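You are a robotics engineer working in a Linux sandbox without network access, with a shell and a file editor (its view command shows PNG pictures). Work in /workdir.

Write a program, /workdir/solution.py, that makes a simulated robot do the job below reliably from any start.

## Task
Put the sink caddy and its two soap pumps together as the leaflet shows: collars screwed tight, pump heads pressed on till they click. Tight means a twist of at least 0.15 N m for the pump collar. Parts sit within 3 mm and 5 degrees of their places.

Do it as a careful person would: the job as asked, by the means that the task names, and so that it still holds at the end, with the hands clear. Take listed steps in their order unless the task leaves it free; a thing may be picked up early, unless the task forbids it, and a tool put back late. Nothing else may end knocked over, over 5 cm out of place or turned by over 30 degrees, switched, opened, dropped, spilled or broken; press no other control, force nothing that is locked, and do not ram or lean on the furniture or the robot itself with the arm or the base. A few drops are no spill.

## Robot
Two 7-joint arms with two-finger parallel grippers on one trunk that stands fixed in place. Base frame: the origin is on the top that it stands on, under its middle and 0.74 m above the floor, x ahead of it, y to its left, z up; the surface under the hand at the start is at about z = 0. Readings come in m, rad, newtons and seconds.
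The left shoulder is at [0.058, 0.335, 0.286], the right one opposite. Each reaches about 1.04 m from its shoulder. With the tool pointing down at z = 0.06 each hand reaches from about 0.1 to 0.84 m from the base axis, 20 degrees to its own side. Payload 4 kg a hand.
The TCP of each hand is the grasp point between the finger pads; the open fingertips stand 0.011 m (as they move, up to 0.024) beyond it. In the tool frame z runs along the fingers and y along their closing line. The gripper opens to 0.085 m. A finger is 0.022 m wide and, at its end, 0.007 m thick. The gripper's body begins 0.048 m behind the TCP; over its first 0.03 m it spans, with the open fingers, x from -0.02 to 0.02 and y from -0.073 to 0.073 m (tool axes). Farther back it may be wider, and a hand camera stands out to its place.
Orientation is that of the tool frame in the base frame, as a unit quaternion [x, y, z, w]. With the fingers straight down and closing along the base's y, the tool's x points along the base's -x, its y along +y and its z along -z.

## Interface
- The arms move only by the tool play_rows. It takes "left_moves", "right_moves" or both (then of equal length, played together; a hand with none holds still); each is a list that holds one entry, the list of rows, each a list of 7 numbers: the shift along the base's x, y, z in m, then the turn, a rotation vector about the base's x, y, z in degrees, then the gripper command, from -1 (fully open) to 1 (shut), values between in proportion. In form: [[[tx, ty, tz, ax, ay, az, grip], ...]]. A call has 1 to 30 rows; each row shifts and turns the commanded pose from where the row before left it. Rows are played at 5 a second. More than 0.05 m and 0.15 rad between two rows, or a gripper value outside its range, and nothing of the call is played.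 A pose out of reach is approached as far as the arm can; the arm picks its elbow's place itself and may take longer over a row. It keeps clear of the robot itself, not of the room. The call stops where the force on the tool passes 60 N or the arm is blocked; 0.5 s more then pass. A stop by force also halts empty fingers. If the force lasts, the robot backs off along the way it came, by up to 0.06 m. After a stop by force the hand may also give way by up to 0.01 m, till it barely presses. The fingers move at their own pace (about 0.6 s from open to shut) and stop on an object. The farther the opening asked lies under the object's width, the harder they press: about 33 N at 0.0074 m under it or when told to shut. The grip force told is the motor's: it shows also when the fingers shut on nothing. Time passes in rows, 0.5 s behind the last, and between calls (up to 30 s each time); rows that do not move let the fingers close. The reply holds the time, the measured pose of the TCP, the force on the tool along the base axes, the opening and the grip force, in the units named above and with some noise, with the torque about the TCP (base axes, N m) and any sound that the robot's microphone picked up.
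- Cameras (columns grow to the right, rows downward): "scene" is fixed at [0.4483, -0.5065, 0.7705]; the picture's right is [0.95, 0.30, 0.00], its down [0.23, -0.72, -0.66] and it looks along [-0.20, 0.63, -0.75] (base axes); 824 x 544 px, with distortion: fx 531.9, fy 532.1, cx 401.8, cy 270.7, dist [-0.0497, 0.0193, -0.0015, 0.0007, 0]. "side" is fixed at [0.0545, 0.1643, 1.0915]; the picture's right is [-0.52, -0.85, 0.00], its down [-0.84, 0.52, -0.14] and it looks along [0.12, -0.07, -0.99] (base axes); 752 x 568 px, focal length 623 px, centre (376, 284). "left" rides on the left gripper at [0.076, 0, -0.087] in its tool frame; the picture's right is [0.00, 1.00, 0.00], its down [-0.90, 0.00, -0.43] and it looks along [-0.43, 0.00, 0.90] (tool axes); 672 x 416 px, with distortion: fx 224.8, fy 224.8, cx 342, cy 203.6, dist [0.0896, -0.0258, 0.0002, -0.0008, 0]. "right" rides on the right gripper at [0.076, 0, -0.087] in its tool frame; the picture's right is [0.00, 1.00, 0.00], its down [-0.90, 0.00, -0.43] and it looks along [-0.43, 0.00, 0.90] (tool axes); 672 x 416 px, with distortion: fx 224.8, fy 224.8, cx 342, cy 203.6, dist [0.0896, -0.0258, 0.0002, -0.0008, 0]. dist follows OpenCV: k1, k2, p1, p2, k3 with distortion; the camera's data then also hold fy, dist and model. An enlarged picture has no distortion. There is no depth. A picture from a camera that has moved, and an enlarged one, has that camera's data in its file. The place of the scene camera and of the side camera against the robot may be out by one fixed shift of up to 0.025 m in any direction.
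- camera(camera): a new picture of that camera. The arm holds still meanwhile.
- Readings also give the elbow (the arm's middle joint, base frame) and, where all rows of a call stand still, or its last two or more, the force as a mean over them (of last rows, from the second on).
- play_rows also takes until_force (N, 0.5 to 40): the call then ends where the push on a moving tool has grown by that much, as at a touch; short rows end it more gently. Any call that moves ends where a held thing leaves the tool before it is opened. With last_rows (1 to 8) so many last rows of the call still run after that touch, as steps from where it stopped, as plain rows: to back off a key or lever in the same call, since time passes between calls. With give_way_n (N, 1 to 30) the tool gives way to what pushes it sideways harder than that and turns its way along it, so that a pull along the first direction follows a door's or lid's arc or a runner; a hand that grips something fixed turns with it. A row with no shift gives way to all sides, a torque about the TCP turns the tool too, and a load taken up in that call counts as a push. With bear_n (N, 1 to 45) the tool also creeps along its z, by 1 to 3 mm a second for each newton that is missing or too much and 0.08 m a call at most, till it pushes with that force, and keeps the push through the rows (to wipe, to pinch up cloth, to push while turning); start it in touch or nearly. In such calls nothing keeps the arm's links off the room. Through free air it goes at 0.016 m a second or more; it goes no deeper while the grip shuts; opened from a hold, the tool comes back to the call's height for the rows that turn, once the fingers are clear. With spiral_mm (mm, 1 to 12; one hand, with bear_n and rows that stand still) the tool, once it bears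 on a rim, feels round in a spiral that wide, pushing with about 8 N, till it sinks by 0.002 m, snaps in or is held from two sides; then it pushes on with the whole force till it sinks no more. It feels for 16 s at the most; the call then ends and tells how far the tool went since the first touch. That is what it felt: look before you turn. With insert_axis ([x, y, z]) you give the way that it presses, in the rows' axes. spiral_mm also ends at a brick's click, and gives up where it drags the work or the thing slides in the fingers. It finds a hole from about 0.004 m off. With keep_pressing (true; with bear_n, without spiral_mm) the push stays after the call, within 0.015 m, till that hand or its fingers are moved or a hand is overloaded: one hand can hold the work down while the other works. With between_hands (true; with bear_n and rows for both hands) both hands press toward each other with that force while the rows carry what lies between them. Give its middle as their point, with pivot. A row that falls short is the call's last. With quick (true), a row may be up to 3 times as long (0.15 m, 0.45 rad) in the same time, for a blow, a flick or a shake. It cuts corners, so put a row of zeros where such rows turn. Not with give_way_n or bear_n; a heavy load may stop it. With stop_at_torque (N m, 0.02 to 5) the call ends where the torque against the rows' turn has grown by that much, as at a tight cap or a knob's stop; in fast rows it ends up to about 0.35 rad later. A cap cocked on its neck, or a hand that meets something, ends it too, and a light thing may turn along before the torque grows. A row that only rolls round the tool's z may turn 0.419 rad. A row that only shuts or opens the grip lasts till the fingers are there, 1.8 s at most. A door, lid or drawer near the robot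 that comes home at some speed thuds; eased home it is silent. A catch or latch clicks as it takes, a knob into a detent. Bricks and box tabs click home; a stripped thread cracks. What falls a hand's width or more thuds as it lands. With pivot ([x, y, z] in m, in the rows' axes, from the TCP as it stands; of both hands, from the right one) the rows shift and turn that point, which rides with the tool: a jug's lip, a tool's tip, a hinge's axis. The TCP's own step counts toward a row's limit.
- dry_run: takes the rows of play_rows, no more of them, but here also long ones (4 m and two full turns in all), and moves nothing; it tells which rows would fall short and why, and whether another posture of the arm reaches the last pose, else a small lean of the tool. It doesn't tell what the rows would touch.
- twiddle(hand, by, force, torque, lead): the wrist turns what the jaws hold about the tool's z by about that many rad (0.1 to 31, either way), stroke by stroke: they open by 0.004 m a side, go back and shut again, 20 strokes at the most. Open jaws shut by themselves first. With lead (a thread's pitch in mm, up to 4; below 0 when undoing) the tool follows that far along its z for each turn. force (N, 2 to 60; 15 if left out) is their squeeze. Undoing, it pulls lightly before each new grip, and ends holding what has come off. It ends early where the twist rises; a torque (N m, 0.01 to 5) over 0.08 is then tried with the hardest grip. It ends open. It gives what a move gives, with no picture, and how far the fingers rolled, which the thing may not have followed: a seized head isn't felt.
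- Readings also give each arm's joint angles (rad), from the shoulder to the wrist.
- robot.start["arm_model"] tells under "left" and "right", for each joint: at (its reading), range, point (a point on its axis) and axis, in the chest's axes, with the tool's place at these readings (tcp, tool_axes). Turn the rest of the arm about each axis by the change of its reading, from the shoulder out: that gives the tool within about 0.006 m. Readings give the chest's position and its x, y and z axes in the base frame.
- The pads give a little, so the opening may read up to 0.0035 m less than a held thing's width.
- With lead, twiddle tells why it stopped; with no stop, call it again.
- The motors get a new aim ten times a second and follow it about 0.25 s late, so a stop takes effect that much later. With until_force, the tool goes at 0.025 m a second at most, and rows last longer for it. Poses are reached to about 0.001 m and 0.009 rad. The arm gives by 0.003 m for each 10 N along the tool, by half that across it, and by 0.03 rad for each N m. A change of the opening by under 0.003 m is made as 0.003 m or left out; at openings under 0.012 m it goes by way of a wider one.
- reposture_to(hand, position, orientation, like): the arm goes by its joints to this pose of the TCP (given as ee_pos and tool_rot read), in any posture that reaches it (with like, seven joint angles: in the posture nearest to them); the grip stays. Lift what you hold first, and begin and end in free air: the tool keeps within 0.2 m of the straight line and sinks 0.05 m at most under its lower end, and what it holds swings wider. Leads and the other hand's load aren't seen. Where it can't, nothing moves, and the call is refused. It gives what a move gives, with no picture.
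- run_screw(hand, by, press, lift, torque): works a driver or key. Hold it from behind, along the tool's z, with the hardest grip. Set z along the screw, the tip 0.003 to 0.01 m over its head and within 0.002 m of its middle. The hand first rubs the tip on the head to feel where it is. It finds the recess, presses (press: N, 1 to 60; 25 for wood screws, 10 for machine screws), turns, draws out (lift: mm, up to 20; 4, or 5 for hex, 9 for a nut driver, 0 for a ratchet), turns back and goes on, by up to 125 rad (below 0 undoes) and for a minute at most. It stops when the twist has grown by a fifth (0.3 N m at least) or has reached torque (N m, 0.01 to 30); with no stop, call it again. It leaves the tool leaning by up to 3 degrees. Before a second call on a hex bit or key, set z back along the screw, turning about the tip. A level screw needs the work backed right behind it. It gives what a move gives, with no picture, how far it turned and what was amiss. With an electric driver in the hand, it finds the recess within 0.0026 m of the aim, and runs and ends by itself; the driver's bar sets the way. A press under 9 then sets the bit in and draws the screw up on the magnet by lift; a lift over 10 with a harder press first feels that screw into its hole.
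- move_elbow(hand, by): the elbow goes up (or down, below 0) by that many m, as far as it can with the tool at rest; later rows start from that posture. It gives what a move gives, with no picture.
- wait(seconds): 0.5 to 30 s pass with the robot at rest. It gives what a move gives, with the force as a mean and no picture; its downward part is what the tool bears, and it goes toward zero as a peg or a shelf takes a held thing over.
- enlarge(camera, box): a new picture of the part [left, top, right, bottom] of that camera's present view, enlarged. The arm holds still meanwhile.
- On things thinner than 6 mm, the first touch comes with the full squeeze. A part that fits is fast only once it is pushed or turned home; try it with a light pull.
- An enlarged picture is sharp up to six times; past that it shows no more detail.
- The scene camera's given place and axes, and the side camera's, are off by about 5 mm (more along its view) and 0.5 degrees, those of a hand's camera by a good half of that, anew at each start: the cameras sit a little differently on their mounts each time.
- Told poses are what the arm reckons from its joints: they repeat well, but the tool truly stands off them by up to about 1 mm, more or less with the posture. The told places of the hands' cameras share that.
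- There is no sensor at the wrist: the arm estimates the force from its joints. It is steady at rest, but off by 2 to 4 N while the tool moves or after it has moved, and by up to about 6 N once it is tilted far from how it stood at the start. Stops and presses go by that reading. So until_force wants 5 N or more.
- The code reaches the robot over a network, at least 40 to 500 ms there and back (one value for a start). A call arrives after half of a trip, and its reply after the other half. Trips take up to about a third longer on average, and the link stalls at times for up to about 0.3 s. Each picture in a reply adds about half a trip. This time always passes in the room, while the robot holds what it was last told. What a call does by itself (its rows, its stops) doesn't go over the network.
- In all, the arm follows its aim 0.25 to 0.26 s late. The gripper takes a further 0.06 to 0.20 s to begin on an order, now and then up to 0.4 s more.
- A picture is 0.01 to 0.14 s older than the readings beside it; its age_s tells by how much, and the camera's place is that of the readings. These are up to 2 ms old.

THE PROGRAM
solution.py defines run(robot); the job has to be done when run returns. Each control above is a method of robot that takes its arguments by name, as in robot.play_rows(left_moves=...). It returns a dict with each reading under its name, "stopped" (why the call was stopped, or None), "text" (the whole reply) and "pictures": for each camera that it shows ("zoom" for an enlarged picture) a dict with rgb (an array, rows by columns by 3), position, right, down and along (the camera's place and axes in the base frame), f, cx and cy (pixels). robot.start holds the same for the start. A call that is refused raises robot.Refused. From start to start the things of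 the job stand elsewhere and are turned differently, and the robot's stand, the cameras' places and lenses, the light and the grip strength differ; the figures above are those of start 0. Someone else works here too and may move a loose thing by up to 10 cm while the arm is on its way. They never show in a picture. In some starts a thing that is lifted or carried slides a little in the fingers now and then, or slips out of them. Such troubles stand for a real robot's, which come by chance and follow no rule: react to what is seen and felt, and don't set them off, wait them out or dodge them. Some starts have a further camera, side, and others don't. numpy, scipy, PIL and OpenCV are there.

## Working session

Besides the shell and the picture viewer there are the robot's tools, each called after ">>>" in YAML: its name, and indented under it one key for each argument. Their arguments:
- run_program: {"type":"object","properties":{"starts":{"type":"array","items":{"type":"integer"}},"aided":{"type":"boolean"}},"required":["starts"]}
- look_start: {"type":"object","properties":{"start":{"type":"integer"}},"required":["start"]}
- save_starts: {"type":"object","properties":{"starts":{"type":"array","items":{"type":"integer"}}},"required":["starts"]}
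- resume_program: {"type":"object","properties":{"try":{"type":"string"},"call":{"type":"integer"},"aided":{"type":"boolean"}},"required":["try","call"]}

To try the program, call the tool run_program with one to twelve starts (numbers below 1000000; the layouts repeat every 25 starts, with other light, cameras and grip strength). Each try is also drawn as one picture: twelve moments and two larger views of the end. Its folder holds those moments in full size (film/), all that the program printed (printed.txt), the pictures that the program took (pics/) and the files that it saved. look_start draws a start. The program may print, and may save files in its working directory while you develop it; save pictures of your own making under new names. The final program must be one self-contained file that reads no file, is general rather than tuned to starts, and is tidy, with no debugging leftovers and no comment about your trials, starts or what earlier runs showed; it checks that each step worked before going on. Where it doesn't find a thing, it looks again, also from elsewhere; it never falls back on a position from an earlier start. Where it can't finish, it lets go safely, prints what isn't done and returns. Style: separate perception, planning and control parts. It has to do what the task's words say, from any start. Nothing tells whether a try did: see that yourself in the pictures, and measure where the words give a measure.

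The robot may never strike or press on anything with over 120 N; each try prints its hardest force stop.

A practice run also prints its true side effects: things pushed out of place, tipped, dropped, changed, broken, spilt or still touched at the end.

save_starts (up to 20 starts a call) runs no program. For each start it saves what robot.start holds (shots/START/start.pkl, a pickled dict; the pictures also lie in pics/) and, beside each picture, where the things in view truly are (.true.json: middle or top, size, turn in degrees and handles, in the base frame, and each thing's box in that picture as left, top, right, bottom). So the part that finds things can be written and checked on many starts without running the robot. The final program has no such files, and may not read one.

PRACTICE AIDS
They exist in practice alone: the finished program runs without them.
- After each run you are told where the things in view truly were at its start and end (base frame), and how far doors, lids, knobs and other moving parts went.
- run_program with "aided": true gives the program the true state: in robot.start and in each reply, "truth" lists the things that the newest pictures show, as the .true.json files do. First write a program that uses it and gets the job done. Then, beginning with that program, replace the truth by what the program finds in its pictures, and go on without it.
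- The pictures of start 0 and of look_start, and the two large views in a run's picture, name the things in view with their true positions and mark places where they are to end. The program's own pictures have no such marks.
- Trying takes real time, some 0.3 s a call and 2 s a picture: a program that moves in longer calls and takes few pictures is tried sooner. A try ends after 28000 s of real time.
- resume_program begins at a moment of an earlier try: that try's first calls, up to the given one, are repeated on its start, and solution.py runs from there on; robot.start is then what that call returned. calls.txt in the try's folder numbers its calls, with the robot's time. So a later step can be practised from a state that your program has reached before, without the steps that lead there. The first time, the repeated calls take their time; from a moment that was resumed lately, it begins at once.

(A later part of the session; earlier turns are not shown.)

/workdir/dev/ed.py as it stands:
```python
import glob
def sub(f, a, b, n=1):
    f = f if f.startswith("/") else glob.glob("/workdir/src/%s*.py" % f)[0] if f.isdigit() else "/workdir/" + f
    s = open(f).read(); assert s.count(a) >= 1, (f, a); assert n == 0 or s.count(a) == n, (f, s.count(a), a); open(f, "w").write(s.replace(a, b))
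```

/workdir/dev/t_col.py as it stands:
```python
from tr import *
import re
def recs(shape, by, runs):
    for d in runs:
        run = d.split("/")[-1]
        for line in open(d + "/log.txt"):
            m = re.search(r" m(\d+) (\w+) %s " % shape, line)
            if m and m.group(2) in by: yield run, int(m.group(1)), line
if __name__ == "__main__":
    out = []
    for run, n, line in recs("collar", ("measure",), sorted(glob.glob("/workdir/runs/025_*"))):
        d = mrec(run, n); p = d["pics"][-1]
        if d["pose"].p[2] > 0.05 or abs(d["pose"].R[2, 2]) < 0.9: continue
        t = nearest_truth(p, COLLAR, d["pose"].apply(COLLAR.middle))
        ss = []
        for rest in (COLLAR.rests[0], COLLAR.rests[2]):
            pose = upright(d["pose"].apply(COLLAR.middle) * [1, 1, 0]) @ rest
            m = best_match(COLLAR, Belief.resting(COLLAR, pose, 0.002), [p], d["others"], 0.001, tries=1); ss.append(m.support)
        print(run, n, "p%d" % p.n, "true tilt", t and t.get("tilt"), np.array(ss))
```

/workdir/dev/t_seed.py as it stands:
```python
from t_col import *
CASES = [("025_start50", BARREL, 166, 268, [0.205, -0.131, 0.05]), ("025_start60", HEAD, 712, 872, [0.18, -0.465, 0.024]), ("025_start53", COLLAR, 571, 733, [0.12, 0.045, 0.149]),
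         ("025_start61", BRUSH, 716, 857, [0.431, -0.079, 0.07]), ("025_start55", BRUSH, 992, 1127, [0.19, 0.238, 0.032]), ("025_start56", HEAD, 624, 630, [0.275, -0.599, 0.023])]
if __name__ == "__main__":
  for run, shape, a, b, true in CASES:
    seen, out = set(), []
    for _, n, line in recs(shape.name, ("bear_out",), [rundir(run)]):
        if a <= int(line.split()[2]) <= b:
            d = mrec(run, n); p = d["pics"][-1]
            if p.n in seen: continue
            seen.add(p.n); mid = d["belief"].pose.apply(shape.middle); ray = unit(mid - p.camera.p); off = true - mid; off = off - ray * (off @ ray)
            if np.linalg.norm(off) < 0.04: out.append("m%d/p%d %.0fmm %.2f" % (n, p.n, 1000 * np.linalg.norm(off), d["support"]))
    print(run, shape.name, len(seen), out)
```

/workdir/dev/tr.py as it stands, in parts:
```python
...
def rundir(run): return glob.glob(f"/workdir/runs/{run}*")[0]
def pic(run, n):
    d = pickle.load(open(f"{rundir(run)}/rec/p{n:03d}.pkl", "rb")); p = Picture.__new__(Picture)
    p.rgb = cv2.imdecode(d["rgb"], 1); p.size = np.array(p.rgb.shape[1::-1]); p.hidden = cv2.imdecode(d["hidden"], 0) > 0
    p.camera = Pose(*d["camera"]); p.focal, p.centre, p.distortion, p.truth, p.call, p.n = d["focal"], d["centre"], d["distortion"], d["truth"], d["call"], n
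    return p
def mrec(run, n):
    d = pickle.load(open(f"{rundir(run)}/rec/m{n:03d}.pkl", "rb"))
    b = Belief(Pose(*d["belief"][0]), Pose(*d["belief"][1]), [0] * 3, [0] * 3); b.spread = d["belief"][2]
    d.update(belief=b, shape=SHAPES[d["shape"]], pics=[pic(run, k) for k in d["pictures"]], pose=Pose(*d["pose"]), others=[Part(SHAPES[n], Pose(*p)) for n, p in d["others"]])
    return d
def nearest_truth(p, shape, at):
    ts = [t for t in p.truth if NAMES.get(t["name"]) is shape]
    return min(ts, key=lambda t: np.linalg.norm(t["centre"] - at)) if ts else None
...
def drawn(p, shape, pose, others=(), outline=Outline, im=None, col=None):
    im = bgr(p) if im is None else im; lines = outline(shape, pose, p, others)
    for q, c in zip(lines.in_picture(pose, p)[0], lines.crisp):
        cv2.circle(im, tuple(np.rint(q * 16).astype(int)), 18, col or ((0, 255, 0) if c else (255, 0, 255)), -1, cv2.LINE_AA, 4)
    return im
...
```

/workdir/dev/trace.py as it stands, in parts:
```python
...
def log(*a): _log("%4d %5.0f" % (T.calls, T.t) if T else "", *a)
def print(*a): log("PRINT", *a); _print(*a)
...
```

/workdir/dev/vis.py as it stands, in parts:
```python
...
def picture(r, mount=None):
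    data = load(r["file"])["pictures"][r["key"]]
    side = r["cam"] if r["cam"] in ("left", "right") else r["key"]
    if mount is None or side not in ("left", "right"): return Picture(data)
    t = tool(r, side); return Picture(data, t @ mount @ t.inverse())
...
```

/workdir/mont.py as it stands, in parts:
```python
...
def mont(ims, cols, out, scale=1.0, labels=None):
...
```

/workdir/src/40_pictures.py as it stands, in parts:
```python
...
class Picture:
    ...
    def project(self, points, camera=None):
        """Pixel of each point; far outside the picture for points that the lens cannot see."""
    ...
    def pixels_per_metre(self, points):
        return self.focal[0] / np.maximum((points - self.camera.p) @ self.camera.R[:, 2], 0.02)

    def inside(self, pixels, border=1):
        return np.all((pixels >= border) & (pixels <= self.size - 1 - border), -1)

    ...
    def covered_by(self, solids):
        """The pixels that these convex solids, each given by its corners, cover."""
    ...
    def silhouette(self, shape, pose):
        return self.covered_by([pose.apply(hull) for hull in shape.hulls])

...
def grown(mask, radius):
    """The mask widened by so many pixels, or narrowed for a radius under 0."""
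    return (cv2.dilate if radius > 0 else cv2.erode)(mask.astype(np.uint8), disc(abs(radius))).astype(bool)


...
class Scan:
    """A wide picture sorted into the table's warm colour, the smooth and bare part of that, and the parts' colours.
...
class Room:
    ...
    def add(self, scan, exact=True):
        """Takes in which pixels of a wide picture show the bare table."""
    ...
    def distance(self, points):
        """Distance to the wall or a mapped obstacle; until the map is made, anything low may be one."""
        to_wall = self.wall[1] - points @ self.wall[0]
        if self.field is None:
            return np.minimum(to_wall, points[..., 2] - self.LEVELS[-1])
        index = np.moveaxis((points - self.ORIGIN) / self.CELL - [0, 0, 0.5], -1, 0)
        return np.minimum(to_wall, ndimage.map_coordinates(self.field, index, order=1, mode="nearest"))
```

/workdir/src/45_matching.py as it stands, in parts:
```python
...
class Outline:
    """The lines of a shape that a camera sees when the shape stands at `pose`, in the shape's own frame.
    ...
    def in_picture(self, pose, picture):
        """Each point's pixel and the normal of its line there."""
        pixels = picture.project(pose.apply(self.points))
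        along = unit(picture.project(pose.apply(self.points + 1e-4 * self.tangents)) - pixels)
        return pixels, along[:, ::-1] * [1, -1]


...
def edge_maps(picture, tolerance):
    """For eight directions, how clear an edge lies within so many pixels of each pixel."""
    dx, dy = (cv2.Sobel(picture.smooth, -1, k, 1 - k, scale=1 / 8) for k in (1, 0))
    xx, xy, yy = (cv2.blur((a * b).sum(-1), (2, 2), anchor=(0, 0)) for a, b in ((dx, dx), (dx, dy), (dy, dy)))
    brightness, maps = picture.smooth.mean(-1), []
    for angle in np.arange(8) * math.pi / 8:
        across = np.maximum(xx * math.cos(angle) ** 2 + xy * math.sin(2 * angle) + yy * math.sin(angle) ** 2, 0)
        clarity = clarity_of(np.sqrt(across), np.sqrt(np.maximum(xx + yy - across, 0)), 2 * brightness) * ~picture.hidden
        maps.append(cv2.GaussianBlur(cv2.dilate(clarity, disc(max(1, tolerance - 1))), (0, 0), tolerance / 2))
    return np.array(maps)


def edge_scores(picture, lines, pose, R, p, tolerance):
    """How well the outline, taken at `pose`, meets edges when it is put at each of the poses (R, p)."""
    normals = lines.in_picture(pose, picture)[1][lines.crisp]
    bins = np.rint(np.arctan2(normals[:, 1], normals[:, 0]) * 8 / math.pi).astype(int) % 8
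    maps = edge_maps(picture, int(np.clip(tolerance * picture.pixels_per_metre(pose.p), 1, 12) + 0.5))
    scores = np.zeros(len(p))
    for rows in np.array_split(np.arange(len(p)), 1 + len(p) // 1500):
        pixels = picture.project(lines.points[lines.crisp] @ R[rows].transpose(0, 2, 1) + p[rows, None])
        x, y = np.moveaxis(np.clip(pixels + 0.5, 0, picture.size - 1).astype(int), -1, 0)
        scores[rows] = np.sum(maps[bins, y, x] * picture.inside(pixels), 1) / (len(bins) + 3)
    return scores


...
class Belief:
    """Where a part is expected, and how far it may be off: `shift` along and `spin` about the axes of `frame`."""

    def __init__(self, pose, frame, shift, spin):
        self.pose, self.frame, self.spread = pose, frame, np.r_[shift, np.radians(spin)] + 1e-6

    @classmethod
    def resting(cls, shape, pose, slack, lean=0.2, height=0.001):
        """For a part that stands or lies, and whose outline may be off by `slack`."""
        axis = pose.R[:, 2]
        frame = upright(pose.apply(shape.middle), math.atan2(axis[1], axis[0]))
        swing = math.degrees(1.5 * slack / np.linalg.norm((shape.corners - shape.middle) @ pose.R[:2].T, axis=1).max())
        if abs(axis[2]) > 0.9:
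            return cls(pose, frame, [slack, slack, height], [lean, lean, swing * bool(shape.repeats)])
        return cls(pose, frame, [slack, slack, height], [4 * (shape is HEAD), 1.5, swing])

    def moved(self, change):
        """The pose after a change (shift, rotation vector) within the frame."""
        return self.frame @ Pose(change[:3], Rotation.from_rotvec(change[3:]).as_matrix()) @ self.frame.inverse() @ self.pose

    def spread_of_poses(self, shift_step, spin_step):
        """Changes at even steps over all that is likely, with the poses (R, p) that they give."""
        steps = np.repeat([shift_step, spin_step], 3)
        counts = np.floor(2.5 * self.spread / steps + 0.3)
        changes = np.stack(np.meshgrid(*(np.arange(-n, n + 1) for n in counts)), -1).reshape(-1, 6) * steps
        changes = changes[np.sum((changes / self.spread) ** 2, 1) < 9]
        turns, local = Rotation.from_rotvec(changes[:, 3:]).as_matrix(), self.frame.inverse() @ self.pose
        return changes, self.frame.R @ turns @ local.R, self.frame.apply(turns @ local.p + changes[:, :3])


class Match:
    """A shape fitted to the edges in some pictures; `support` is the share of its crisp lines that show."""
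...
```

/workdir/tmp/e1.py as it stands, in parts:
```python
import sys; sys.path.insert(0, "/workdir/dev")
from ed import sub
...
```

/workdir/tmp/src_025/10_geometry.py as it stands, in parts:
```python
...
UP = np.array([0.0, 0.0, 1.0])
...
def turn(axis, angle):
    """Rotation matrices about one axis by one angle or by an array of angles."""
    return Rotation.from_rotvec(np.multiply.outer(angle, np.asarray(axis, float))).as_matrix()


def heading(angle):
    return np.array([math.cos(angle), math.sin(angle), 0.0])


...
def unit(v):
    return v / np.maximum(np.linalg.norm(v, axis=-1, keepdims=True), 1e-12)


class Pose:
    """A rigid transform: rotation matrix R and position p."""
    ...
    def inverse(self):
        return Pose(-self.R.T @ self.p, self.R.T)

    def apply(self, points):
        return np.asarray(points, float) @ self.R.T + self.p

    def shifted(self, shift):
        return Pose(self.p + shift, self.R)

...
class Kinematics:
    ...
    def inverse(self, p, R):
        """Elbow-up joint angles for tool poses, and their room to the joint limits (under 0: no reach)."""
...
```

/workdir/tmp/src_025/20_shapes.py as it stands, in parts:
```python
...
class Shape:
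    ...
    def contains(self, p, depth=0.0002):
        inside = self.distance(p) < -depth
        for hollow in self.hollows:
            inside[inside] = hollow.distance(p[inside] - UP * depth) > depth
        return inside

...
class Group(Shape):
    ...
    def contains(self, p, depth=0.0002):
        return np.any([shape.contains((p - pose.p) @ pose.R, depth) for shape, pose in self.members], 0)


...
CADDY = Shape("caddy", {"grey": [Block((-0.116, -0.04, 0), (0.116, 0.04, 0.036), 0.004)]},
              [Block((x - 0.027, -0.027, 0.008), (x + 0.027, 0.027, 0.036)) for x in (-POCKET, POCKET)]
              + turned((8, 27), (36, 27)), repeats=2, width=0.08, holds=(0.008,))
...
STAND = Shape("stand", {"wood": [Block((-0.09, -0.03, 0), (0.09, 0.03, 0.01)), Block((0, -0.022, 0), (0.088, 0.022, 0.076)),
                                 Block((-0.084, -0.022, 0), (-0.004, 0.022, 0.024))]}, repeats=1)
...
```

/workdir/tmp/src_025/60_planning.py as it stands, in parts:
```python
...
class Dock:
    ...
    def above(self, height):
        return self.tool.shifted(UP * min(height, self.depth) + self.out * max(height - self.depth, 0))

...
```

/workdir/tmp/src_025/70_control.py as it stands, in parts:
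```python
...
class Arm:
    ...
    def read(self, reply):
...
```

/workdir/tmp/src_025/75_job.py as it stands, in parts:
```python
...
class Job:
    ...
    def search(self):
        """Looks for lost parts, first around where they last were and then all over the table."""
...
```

```bash
cd /workdir; cat >> src/47_search.py <<'EOF'


def facings(shape):
    """Directions in a part's frame, some 20 degrees apart, from which it may be seen."""
    for polar in np.radians(np.arange(10, 180, 20)):
        count = math.ceil(16 * math.sin(polar) / shape.repeats) if shape.repeats else 1
        for azimuth in np.arange(count) * 2 * math.pi / (count * max(shape.repeats, 1)):
            yield math.sin(polar) * heading(azimuth) + math.cos(polar) * UP


def likely_turns(picture, shape, point):
    """Poses near a point, best first, at which a part that is turned any way would explain the edges there."""
    toward, tolerance = unit(picture.camera.p - point), max(0.002, shape.extent / 20)
    view = Rotation.align_vectors([toward], [UP])[0].as_matrix()
    shifts = np.mgrid[-6:7, -6:7, :1].reshape(3, -1).T * 1.4 * tolerance @ view.T
    found = []
    for facing in facings(shape):
        R = Rotation.align_vectors([toward], [facing])[0].as_matrix()
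        lines = Outline(shape, Pose(point - R @ shape.middle, R), picture)
        for R in turn(toward, np.arange(36) * math.pi / 18) @ R:
            pose = Pose(point - R @ shape.middle, R)
            scores = edge_scores(picture, lines, pose, np.tile(R, (len(shifts), 1, 1)), pose.p + shifts, tolerance)
            found.append((scores.max(), pose.shifted(shifts[scores.argmax()])))
    return [pose for _, pose in sorted(found, key=lambda item: -item[0])]


def landings(shape, pose, eye, others):
    """The poses, along the line of sight, at which a part just meets the table or one of the others."""
    shifts = np.arange(-0.2, 0.2, 0.0015)[:, None] * unit(pose.apply(shape.middle) - eye)
    corners = pose.apply(shape.corners) + shifts[:, None]
    clear = above = corners[..., 2].min(1) > 0
    for other in others:
        clear = clear & ~other.shape.contains(other.pose.inverse().apply(corners), 0.002).any(1)
        clear &= ~shape.contains(pose.inverse().apply(other.corners - shifts[:, None]), 0.002).any(1)
    return [pose.shifted(shift) for shift in shifts[:-1][clear[:-1] & ~clear[1:] | above[:-1] & ~above[1:]]]


def leaning_match(picture, shape, point, others):
    """The best fit near a point of a part that may lean on something, or lie on top of it."""
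    def fit(pose, slack, spin):
        belief = Belief(pose, Pose(pose.apply(shape.middle)), [slack] * 3, [spin] * 3)
        return Match(shape, belief, [picture], others, slack)

    matches = [fit(landing, 0.003, 10) for pose in likely_turns(picture, shape, point)[:16]
               for landing in landings(shape, pose, picture.camera.p, others)]
    matches.sort(key=lambda match: -match.support)
    matches = [fit(landing, 0.002, 5) for match in matches[:4] for landing in landings(shape, match.pose, picture.camera.p, others)]
    return max(matches, key=lambda match: match.support, default=None)
EOF
cat > dev/t_lean.py <<'EOF'
from t_seed import *
import time
ims, labels = [], []
for run, shape, a, b, true in CASES:
    seen = set(); k = 0
    for _, n, line in recs(shape.name, ("bear_out",), [rundir(run)]):
        if a <= int(line.split()[2]) <= b:
            d = mrec(run, n); p = d["pics"][-1]
            if p.n in seen: continue
            seen.add(p.n); mid = d["belief"].pose.apply(shape.middle); ray = unit(mid - p.camera.p); off = true - mid; off = off - ray * (off @ ray)
            if np.linalg.norm(off) < 0.03:
                t0 = time.time(); m = leaning_match(p, shape, mid, d["others"]); t = nearest_truth(p, shape, np.array(true))
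                print(run[-2:], shape.name, "m%d/p%d seed off %.0f rest %.2f" % (n, p.n, 1000 * np.linalg.norm(off), d["support"]), "-> %.2f" % m.support, "view %.2f" % (m.views[0][1].share_in_view if m.views else 0), 1000 * (m.pose.apply(shape.middle) - (t["centre"] if t else true)), "lean %.0f/%s" % (math.degrees(m.pose.lean), t and t.get("tilt")), "%.1fs" % (time.time() - t0))
                if k < 2: ims.append(drawn(p, shape, m.pose, d["others"])); labels.append("%s m%d %.2f" % (run[-2:], n, m.support)); k += 1
mont(ims, 3, "/workdir/tmp/m1.png", 0.7, labels)
EOF
cd dev; export OMP_NUM_THREADS=1; python3 t_lean.py
```

```text
50 barrel m99/p82 seed off 15 rest 0.28 -> 0.66 view 1.00 [-1.16  3.41  2.59] lean 153/147 2.0s
60 head m215/p184 seed off 9 rest 0.10 -> 0.45 view 0.16 [13.75  0.37 14.66] lean 128/39 7.8s
60 head m222/p192 seed off 6 rest 0.18 -> 0.45 view 0.09 [22.65 12.54 -4.31] lean 33/39 7.6s
60 head m227/p197 seed off 8 rest 0.27 -> 0.61 view 0.83 [-9.43 -3.67 -7.48] lean 39/39 10.1s
60 head m231/p202 seed off 16 rest 0.35 -> 0.71 view 1.00 [-9.89 -3.5  -7.91] lean 39/39 7.6s
60 head m283/p206 seed off 16 rest 0.33 -> 0.72 view 1.00 [-9.93 -3.55 -8.35] lean 38/39 6.9s
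60 head m299/p225 seed off 17 rest 0.20 -> 0.76 view 1.00 [-11.43  -3.3   -8.23] lean 34/39 6.7s
60 head m303/p229 seed off 14 rest 0.31 -> 0.74 view 1.00 [-11.62  -3.53  -7.71] lean 34/39 7.2s
60 head m355/p234 seed off 15 rest 0.16 -> 0.63 view 0.35 [ 25.06 -21.26 -10.69] lean 79/39 8.1s
60 head m405/p236 seed off 12 rest 0.17 -> 0.59 view 1.00 [-9.33 -3.89 -8.45] lean 39/39 7.2s
60 head m449/p288 seed off 18 rest 0.21 -> 0.62 view 1.00 [-10.57  -5.69  -7.68] lean 39/39 6.7s
60 head m450/p289 seed off 15 rest 0.24 -> 0.62 view 1.00 [-10.66  -6.37  -7.18] lean 39/39 7.8s
53 collar m223/p140 seed off 10 rest 0.36 -> 0.31 view 0.84 [  6.62  -6.32 -36.72] lean 167/33 5.9s
53 collar m224/p141 seed off 14 rest 0.25 -> 0.27 view 0.90 [ 18.48 -24.24 -49.08] lean 25/33 5.8s
53 collar m229/p147 seed off 14 rest 0.28 -> 0.39 view 0.94 [ 13.17  -2.3  -39.13] lean 90/33 4.0s
53 collar m235/p154 seed off 13 rest 0.27 -> 0.40 view 0.64 [-10.35   4.73 -24.03] lean 35/33 4.8s
53 collar m241/p161 seed off 4 rest 0.24 -> 0.25 view 1.00 [ -65.88  103.58 -126.7 ] lean 33/33 3.8s
53 collar m242/p162 seed off 9 rest 0.22 -> 0.27 view 1.00 [ -0.43   1.88 -38.38] lean 47/33 2.8s
53 collar m245/p165 seed off 7 rest 0.24 -> 0.31 view 0.86 [-12.1   22.17 -34.28] lean 38/33 3.6s
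53 collar m251/p173 seed off 22 rest 0.18 -> 0.30 view 0.94 [ -4.14   9.53 -38.02] lean 54/33 4.3s
53 collar m267/p192 seed off 8 rest 0.43 -> 0.60 view 1.00 [-2.88  2.29 -6.37] lean 35/33 4.1s
53 collar m272/p197 seed off 9 rest 0.28 -> 0.45 view 0.99 [ -4.76   5.26 -11.96] lean 30/33 3.8s
53 collar m306/p239 seed off 21 rest 0.16 -> 0.44 view 0.79 [-6.28  2.45 -8.66] lean 102/33 3.3s
61 brush m293/p192 seed off 9 rest 0.19 -> 0.38 view 0.99 [-5.41  9.99 -5.34] lean 31/102 3.7s
61 brush m298/p198 seed off 9 rest 0.13 -> 0.54 view 0.97 [-2.88  3.99 -7.65] lean 113/102 4.6s
61 brush m307/p209 seed off 9 rest 0.12 -> 0.41 view 0.88 [-4.49  5.87 -5.57] lean 153/102 4.1s
61 brush m316/p220 seed off 19 rest 0.37 -> 0.59 view 0.88 [ -6.4   12.67 -28.83] lean 162/102 3.8s
61 brush m321/p226 seed off 20 rest 0.35 -> 0.56 view 0.57 [-4.04 25.98 -7.01] lean 41/102 4.0s
61 brush m342/p252 seed off 25 rest 0.16 -> 0.48 view 0.87 [-19.86   0.5   -1.06] lean 118/102 7.1s
61 brush m355/p268 seed off 25 rest 0.40 -> 0.65 view 0.07 [ 11.15  27.31 -30.24] lean 143/102 2.9s
55 brush m329/p201 seed off 9 rest 0.30 -> 0.27 view 1.00 [-15.52 -26.98  10.77] lean 42/73 2.0s
55 brush m330/p202 seed off 4 rest 0.21 -> 0.37 view 1.00 [-11.82 -20.39  13.72] lean 38/73 2.0s
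55 brush m333/p206 seed off 28 rest 0.19 -> 0.36 view 1.00 [ 8.51 19.19  5.67] lean 138/73 1.6s
55 brush m336/p210 seed off 2 rest 0.32 -> 0.67 view 1.00 [ 0.55  1.19 -2.53] lean 75/73 2.1s
55 brush m337/p211 seed off 26 rest 0.19 -> 0.34 view 1.00 [23.4  17.43 10.46] lean 164/73 2.1s
55 brush m341/p216 seed off 27 rest 0.20 -> 0.27 view 0.99 [15.95 17.92 13.95] lean 21/73 1.9s
55 brush m352/p230 seed off 22 rest 0.15 -> 0.63 view 0.92 [ 1.38  0.45 -0.18] lean 72/73 2.0s
55 brush m357/p236 seed off 27 rest 0.16 -> 0.29 view 1.00 [ 6.18 10.08 -3.43] lean 112/73 2.1s
55 brush m368/p250 seed off 16 rest 0.30 -> 0.38 view 1.00 [34.21 32.27  3.69] lean 129/73 2.0s
55 brush m396/p285 seed off 23 rest 0.17 -> 0.33 view 1.00 [-0.05  8.06 -3.68] lean 78/73 2.6s
55 brush m397/p286 seed off 17 rest 0.21 -> 0.34 view 1.00 [-0.91  4.95 -1.15] lean 75/73 1.7s
56 head m177/p139 seed off 13 rest 0.53 -> 0.65 view 0.91 [ 3.91 -7.62 -9.5 ] lean 77/82 7.6s
```

View /workdir/tmp/m1.png

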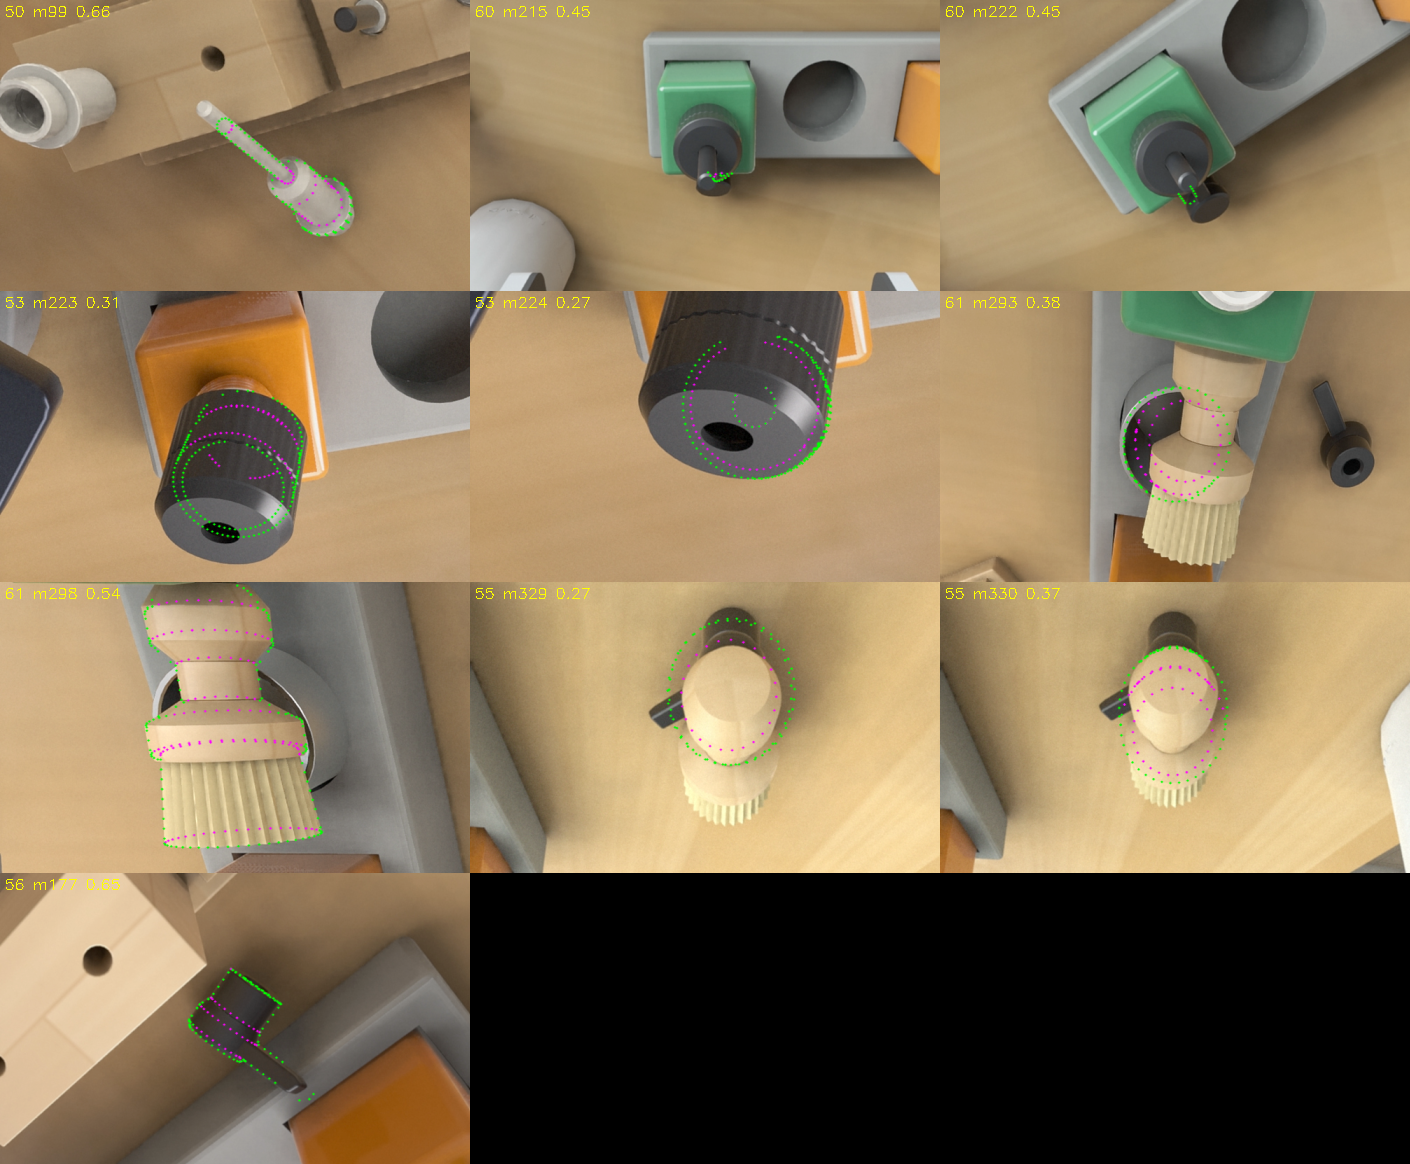

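```bash
cd /workdir; cat > dev/t_f4.py <<'EOF'
from t_col import *
def scans_and_recs(d):
    scan = None
    for line in open(d + "/log.txt"):
        m = re.search(r" scan p(\d+) (\w+)", line)
        if m: scan = (int(m.group(1)), m.group(2))
        m = re.search(r" m(\d+) bear_out ([a-z ]+?) sup \['([0-9.]+)", line)
        if m: yield scan, int(m.group(1)), m.group(2), float(m.group(3)), int(line.split()[2])
tones = {}
@functools.lru_cache(maxsize=4)
def scan_of(run, n, side):
    if (run, side) not in tones:
        first = next(int(m.group(1)) for m in (re.search(r" scan p(\d+) " + side, l) for l in open(rundir(run) + "/log.txt")) if m)
        tones[run, side] = Scan(pic(run, first)).usual
    return Scan(pic(run, n), tones[run, side])
def fill(scan, shape, pose, lines):
    p = scan.picture; inside = grown(p.silhouette(shape, pose) & p.covered_by([pose.apply(lines.points)]), -1) & ~p.hidden
    return np.max([scan.shades[c][inside] for c in set(shape.colours)], 0).mean() if inside.any() else 0
if __name__ == "__main__":
    rows = {}
    for dd in sorted(glob.glob("/workdir/runs/025_*")):
        run = dd.split("/")[-1]; last = None
        for scan, n, name, sup, call in scans_and_recs(dd):
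            if sup < 0.5: continue
            d = mrec(run, n); shape, p, pose = d["shape"], d["pics"][-1], d["pose"]
            if shape.name in ("stand", "caddy"): t = nearest_truth(p, STAND if shape.name == "stand" else CADDY, pose.p); ok = True
            else: mid = pose.apply(shape.middle); t = nearest_truth(p, shape, mid); ok = t is not None and np.linalg.norm(t["centre"] - mid) < 0.02
            rows.setdefault((name, ok), []).append((round(float(fill(scan_of(run, *scan), shape, pose, Outline(shape, pose, p, d["others"]))), 2), run[-2:], n, round(float(pose.p[2]), 2)))
    for k in sorted(rows): print(k, len(rows[k]), np.percentile([r[0] for r in rows[k]], [10, 50]), sorted(rows[k], reverse=not k[1])[:4])
EOF
cd dev; export OMP_NUM_THREADS=1; python3 t_f4.py
```

```text
('amber bottle', np.True_) 14 [0.88 0.97] [(0.76, '55', 47, 0.0), (0.85, '52', 38, -0.0), (0.96, '51', 58, -0.0), (0.96, '54', 104, 0.03)]
('barrel', np.False_) 2 [0. 0.] [(0.0, '57', 106, 0.02), (0.0, '52', 71, 0.02)]
('barrel', np.True_) 11 [0.75 0.88] [(0.75, '52', 74, 0.02), (0.75, '59', 130, 0.02), (0.84, '61', 88, 0.02), (0.85, '60', 104, 0.02)]
('brush', np.True_) 19 [0.71 0.88] [(0.67, '56', 259, 0.01), (0.68, '55', 9, -0.0), (0.72, '59', 95, -0.0), (0.72, '60', 469, 0.02)]
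('caddy', True) 14 [0.69 0.97] [(0.57, '52', 356, -0.0), (0.61, '52', 325, -0.0), (0.87, '51', 32, -0.0), (0.93, '60', 76, -0.0)]
('collar', np.False_) 4 [0.49 0.49] [(0.5, '61', 172, 0.02), (0.49, '61', 165, 0.02), (0.49, '61', 164, 0.02), (0.49, '61', 159, 0.02)]
('collar', np.True_) 83 [0.73 0.88] [(0.63, '50', 74, -0.0), (0.63, '50', 75, -0.0), (0.65, '60', 200, 0.11), (0.66, '53', 206, -0.0)]
('cup', np.True_) 41 [0.61 0.76] [(0.6, '50', 61, -0.0), (0.6, '50', 62, -0.0), (0.61, '54', 341, 0.05), (0.61, '54', 342, -0.0)]
('green bottle', np.True_) 15 [0.82 0.94] [(0.72, '56', 25, 0.0), (0.79, '61', 27, 0.0), (0.86, '60', 26, -0.0), (0.89, '54', 28, -0.0)]
('head', np.True_) 311 [0.51 0.73] [(0.22, '53', 74, -0.0), (0.23, '53', 75, -0.0), (0.23, '53', 76, -0.0), (0.24, '53', 67, -0.0)]
('plunger', np.False_) 1 [0.82 0.82] [(0.82, '52', 335, 0.01)]
('plunger', np.True_) 12 [0.86 0.95] [(0.64, '59', 155, 0.01), (0.86, '52', 144, 0.01), (0.87, '56', 109, 0.11), (0.9, '51', 129, 0.01)]
('spring', np.False_) 8 [0.9 1. ] [(1.0, '61', 125, 0.01), (1.0, '55', 66, 0.0), (1.0, '51', 120, 0.01), (1.0, '51', 119, 0.01)]
('spring', np.True_) 31 [0.8  0.95] [(0.75, '54', 20, -0.0), (0.77, '53', 78, -0.0), (0.78, '54', 50, -0.0), (0.8, '53', 23, -0.0)]
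('stand', True) 13 [0.89 0.97] [(0.49, '51', 133, -0.0), (0.89, '58', 71, -0.0), (0.91, '61', 26, -0.0), (0.92, '57', 25, -0.0)]
```

```bash
cd /workdir; python3 - <<'EOF'
s = open("src/47_search.py").read()
s = s[:s.index("def likely_turns")] + '''def likely_turns(picture, shape, point):
    """Scores and poses near a point at which a part, turned any way, meets the edges in a picture."""
    toward, density = unit(picture.camera.p - point), picture.pixels_per_metre(point)
    tolerance = int(np.clip(max(0.002, shape.extent / 20) * density, 1, 12) + 0.5)
    shifts = np.mgrid[-8:9, -8:9].reshape(2, -1).T * round(1.4 * tolerance)
    for facing in facings(shape):
        R = Rotation.align_vectors([toward], [facing])[0].as_matrix()
        lines = Outline(shape, Pose(point - R @ shape.middle, R), picture)
        for R in turn(toward, np.arange(36) * math.pi / 18) @ R:
            pose = Pose(point - R @ shape.middle, R)
            pixels, normals = (x[lines.crisp] for x in lines.in_picture(pose, picture))
            scores = edges_met(picture, pixels + shifts[:, None], normals, tolerance) @ lines.weights / (len(pixels) + 3)
            yield scores.max(), pose.shifted(picture.camera.R[:, :2] @ shifts[scores.argmax()] / density)


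def landings(shape, pose, eye, others):
    """The poses, along the line of sight, at which a part just meets the table or one of the others."""
    shifts = np.arange(-0.06, 0.06, 0.0015)[:, None] * unit(pose.apply(shape.middle) - eye)
    corners = pose.apply(shape.corners) + shifts[:, None]
    clear = above = corners[..., 2].min(1) > 0
    for other in others:
        clear = clear & ~other.shape.contains(other.pose.inverse().apply(corners), 0.002).any(1)
        clear &= ~shape.contains(pose.inverse().apply(other.corners - shifts[:, None]), 0.002).any(1)
    return [pose.shifted(shift) for shift in shifts[:-1][clear[:-1] & ~clear[1:] | above[:-1] & ~above[1:]]]


def leaning_match(picture, shape, points, others):
    """The best fit, near one of some points, of a part that leans on something or lies on top of it; or None."""
    found = sorted((item for point in points for item in likely_turns(picture, shape, point)), key=lambda item: -item[0])
    poses, matches = [pose for _, pose in found], []
    for count, slack in ((24, 0.004), (5, 0.002)):
        matches = [Match(shape, Belief.loose(shape, landing, slack), [picture], others, slack)
                   for pose in poses[:count] for landing in landings(shape, pose, picture.camera.p, others)]
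        matches = sorted((m for m in matches if m.views and m.views[0][1].share_in_view > 0.7), key=lambda m: -m.support)
        poses = [match.pose for match in matches]
    return matches[0] if matches else None
'''
open("src/47_search.py", "w").write(s)
import sys; sys.path.insert(0, "/workdir/dev")
from ed import sub
sub("45", '''def edge_scores(picture, lines, pose, R, p, tolerance):
    """How well the outline, taken at `pose`, meets edges when it is put at each of the poses (R, p)."""
    normals = lines.in_picture(pose, picture)[1][lines.crisp]
    bins = np.rint(np.arctan2(normals[:, 1], normals[:, 0]) * 8 / math.pi).astype(int) % 8
    maps = edge_maps(picture, int(np.clip(tolerance * picture.pixels_per_metre(pose.p), 1, 12) + 0.5))
    scores = np.zeros(len(p))
    for rows in np.array_split(np.arange(len(p)), 1 + len(p) // 1500):
        pixels = picture.project(lines.points[lines.crisp] @ R[rows].transpose(0, 2, 1) + p[rows, None])
        x, y = np.moveaxis(np.clip(pixels + 0.5, 0, picture.size - 1).astype(int), -1, 0)
        scores[rows] = np.sum(maps[bins, y, x] * picture.inside(pixels), 1) / (len(bins) + 3)
    return scores
''', '''def edges_met(picture, pixels, normals, tolerance):
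    """How clear an edge with the given normal lies within so many pixels of each pixel."""
    bins = np.rint(np.arctan2(normals[:, 1], normals[:, 0]) * 8 / math.pi).astype(int) % 8
    x, y = (np.clip(pixels[..., k] + 0.5, 0, picture.size[k] - 1).astype(int) for k in (0, 1))
    return edge_maps(picture, tolerance)[bins, y, x]


def edge_scores(picture, lines, pose, R, p, tolerance):
    """How well the outline, taken at `pose`, meets edges when it is put at each of the poses (R, p)."""
    normals = lines.in_picture(pose, picture)[1][lines.crisp]
    tolerance = int(np.clip(tolerance * picture.pixels_per_metre(pose.p), 1, 12) + 0.5)
    scores = np.zeros(len(p))
    for rows in np.array_split(np.arange(len(p)), 1 + len(p) // 1500):
        pixels = picture.project(lines.points[lines.crisp] @ R[rows].transpose(0, 2, 1) + p[rows, None])
        scores[rows] = edges_met(picture, pixels, normals, tolerance).sum(1) / (len(normals) + 3)
    return scores
''')
sub("45", '''    return np.array(maps)
''', '''    return np.pad(np.array(maps)[:, 1:-1, 1:-1], ((0, 0), (1, 1), (1, 1)))
''')
sub("45", '''    def moved(self, change):''', '''    @classmethod
    def loose(cls, shape, pose, slack):
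        """For a part that leans on something, and may be off by `slack` in any way."""
        spin = math.degrees(2 * slack / shape.extent)
        return cls(pose, pose @ Pose(shape.middle), [slack] * 3, [spin, spin, spin * bool(shape.repeats)])

    def moved(self, change):''')
EOF
cat > dev/t_lean.py <<'EOF'
from t_seed import *
import time
def perches(shape, eye, point, others):
    ray = eye + (point - eye) * 0.9 ** np.arange(6)[:, None]
    gaps = np.min([o.distance(ray) for o in others] + [np.ones(len(ray))], 0)
    return ray[(gaps < shape.extent + 0.015) & (gaps > -0.005)]
if __name__ == "__main__":
  ims, labels = [], []
  for run, shape, a, b, true in CASES:
    seen = set(); k = 0
    for _, n, line in recs(shape.name, ("bear_out",), [rundir(run)]):
        if a <= int(line.split()[2]) <= b:
            d = mrec(run, n); p = d["pics"][-1]
            if p.n in seen: continue
            seen.add(p.n); mid = d["belief"].pose.apply(shape.middle); ray = unit(mid - p.camera.p); off = true - mid; off = off - ray * (off @ ray)
            if np.linalg.norm(off) < 0.03 and len(seen) < 40:
                t0 = time.time(); pts = perches(shape, p.camera.p, mid, d["others"]); m = leaning_match(p, shape, pts, d["others"]); t = nearest_truth(p, shape, np.array(true))
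                if not m: print(run[-2:], n, len(pts), "none"); continue
                print(run[-2:], shape.name, "m%d/p%d seed off %.0f rest %.2f" % (n, p.n, 1000 * np.linalg.norm(off), d["support"]), len(pts), "-> %.2f" % m.support, 1000 * (m.pose.apply(shape.middle) - (t["centre"] if t else true)), "lean %.0f/%s" % (math.degrees(m.pose.lean), t and t.get("tilt")), "%.1fs" % (time.time() - t0))
                if k < 3 and m.support > 0.45: ims.append(drawn(p, shape, m.pose, d["others"])); labels.append("%s m%d %.2f" % (run[-2:], n, m.support)); k += 1
  mont(ims, 4, "/workdir/tmp/m1.png", 0.55, labels)
EOF
cd dev; export OMP_NUM_THREADS=1; python3 t_lean.py
```

```text
50 barrel m99/p82 seed off 15 rest 0.28 5 -> 0.66 [-1.26  4.3   2.29] lean 154/147 2.1s
60 head m215/p184 seed off 9 rest 0.10 4 -> 0.43 [ 57.19  17.56 116.41] lean 78/39 10.1s
60 head m222/p192 seed off 6 rest 0.18 3 -> 0.51 [ 59.68  19.17 131.95] lean 73/39 8.7s
60 head m227/p197 seed off 8 rest 0.27 6 -> 0.41 [ 61.26  19.75 137.49] lean 107/39 16.9s
60 head m231/p202 seed off 16 rest 0.35 6 -> 0.72 [-9.96 -3.43 -8.35] lean 38/39 14.1s
60 head m283/p206 seed off 16 rest 0.33 6 -> 0.72 [-9.94 -3.58 -8.27] lean 38/39 12.5s
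60 head m299/p225 seed off 17 rest 0.20 2 -> 0.76 [-11.16  -3.37  -8.3 ] lean 35/39 5.6s
53 collar m223/p140 seed off 10 rest 0.36 5 -> 0.81 [ 0.94 -1.44 -2.42] lean 33/33 6.1s
53 collar m224/p141 seed off 14 rest 0.25 6 -> 0.38 [  6.31 -13.76 -20.66] lean 28/33 6.0s
53 collar m229/p147 seed off 14 rest 0.28 3 -> 0.45 [ 12.83  -0.66 -39.57] lean 89/33 3.5s
53 collar m235/p154 seed off 13 rest 0.27 3 -> 0.38 [  9.22  -8.58 -37.55] lean 74/33 3.2s
53 241 3 none
53 242 4 none
53 245 3 none
53 collar m251/p173 seed off 22 rest 0.18 2 -> 0.48 [-4.03 -9.5  -7.87] lean 141/33 3.8s
61 brush m293/p192 seed off 9 rest 0.19 5 -> 0.35 [-6.47  9.86 -6.97] lean 29/102 3.9s
61 brush m298/p198 seed off 9 rest 0.13 2 -> 0.34 [-10.58   2.68  -8.72] lean 37/102 3.4s
61 brush m307/p209 seed off 9 rest 0.12 3 -> 0.29 [  6.31 -19.73  46.39] lean 103/102 2.3s
61 brush m316/p220 seed off 19 rest 0.37 5 -> 0.55 [-18.13  14.81 -18.63] lean 172/102 3.4s
61 321 3 none
55 329 0 none
55 330 0 none
55 333 0 none
55 336 0 none
55 337 0 none
55 341 0 none
55 352 0 none
55 357 0 none
56 head m177/p139 seed off 13 rest 0.53 6 -> 0.62 [ 3.76 -7.88 -8.91] lean 77/82 15.3s
```

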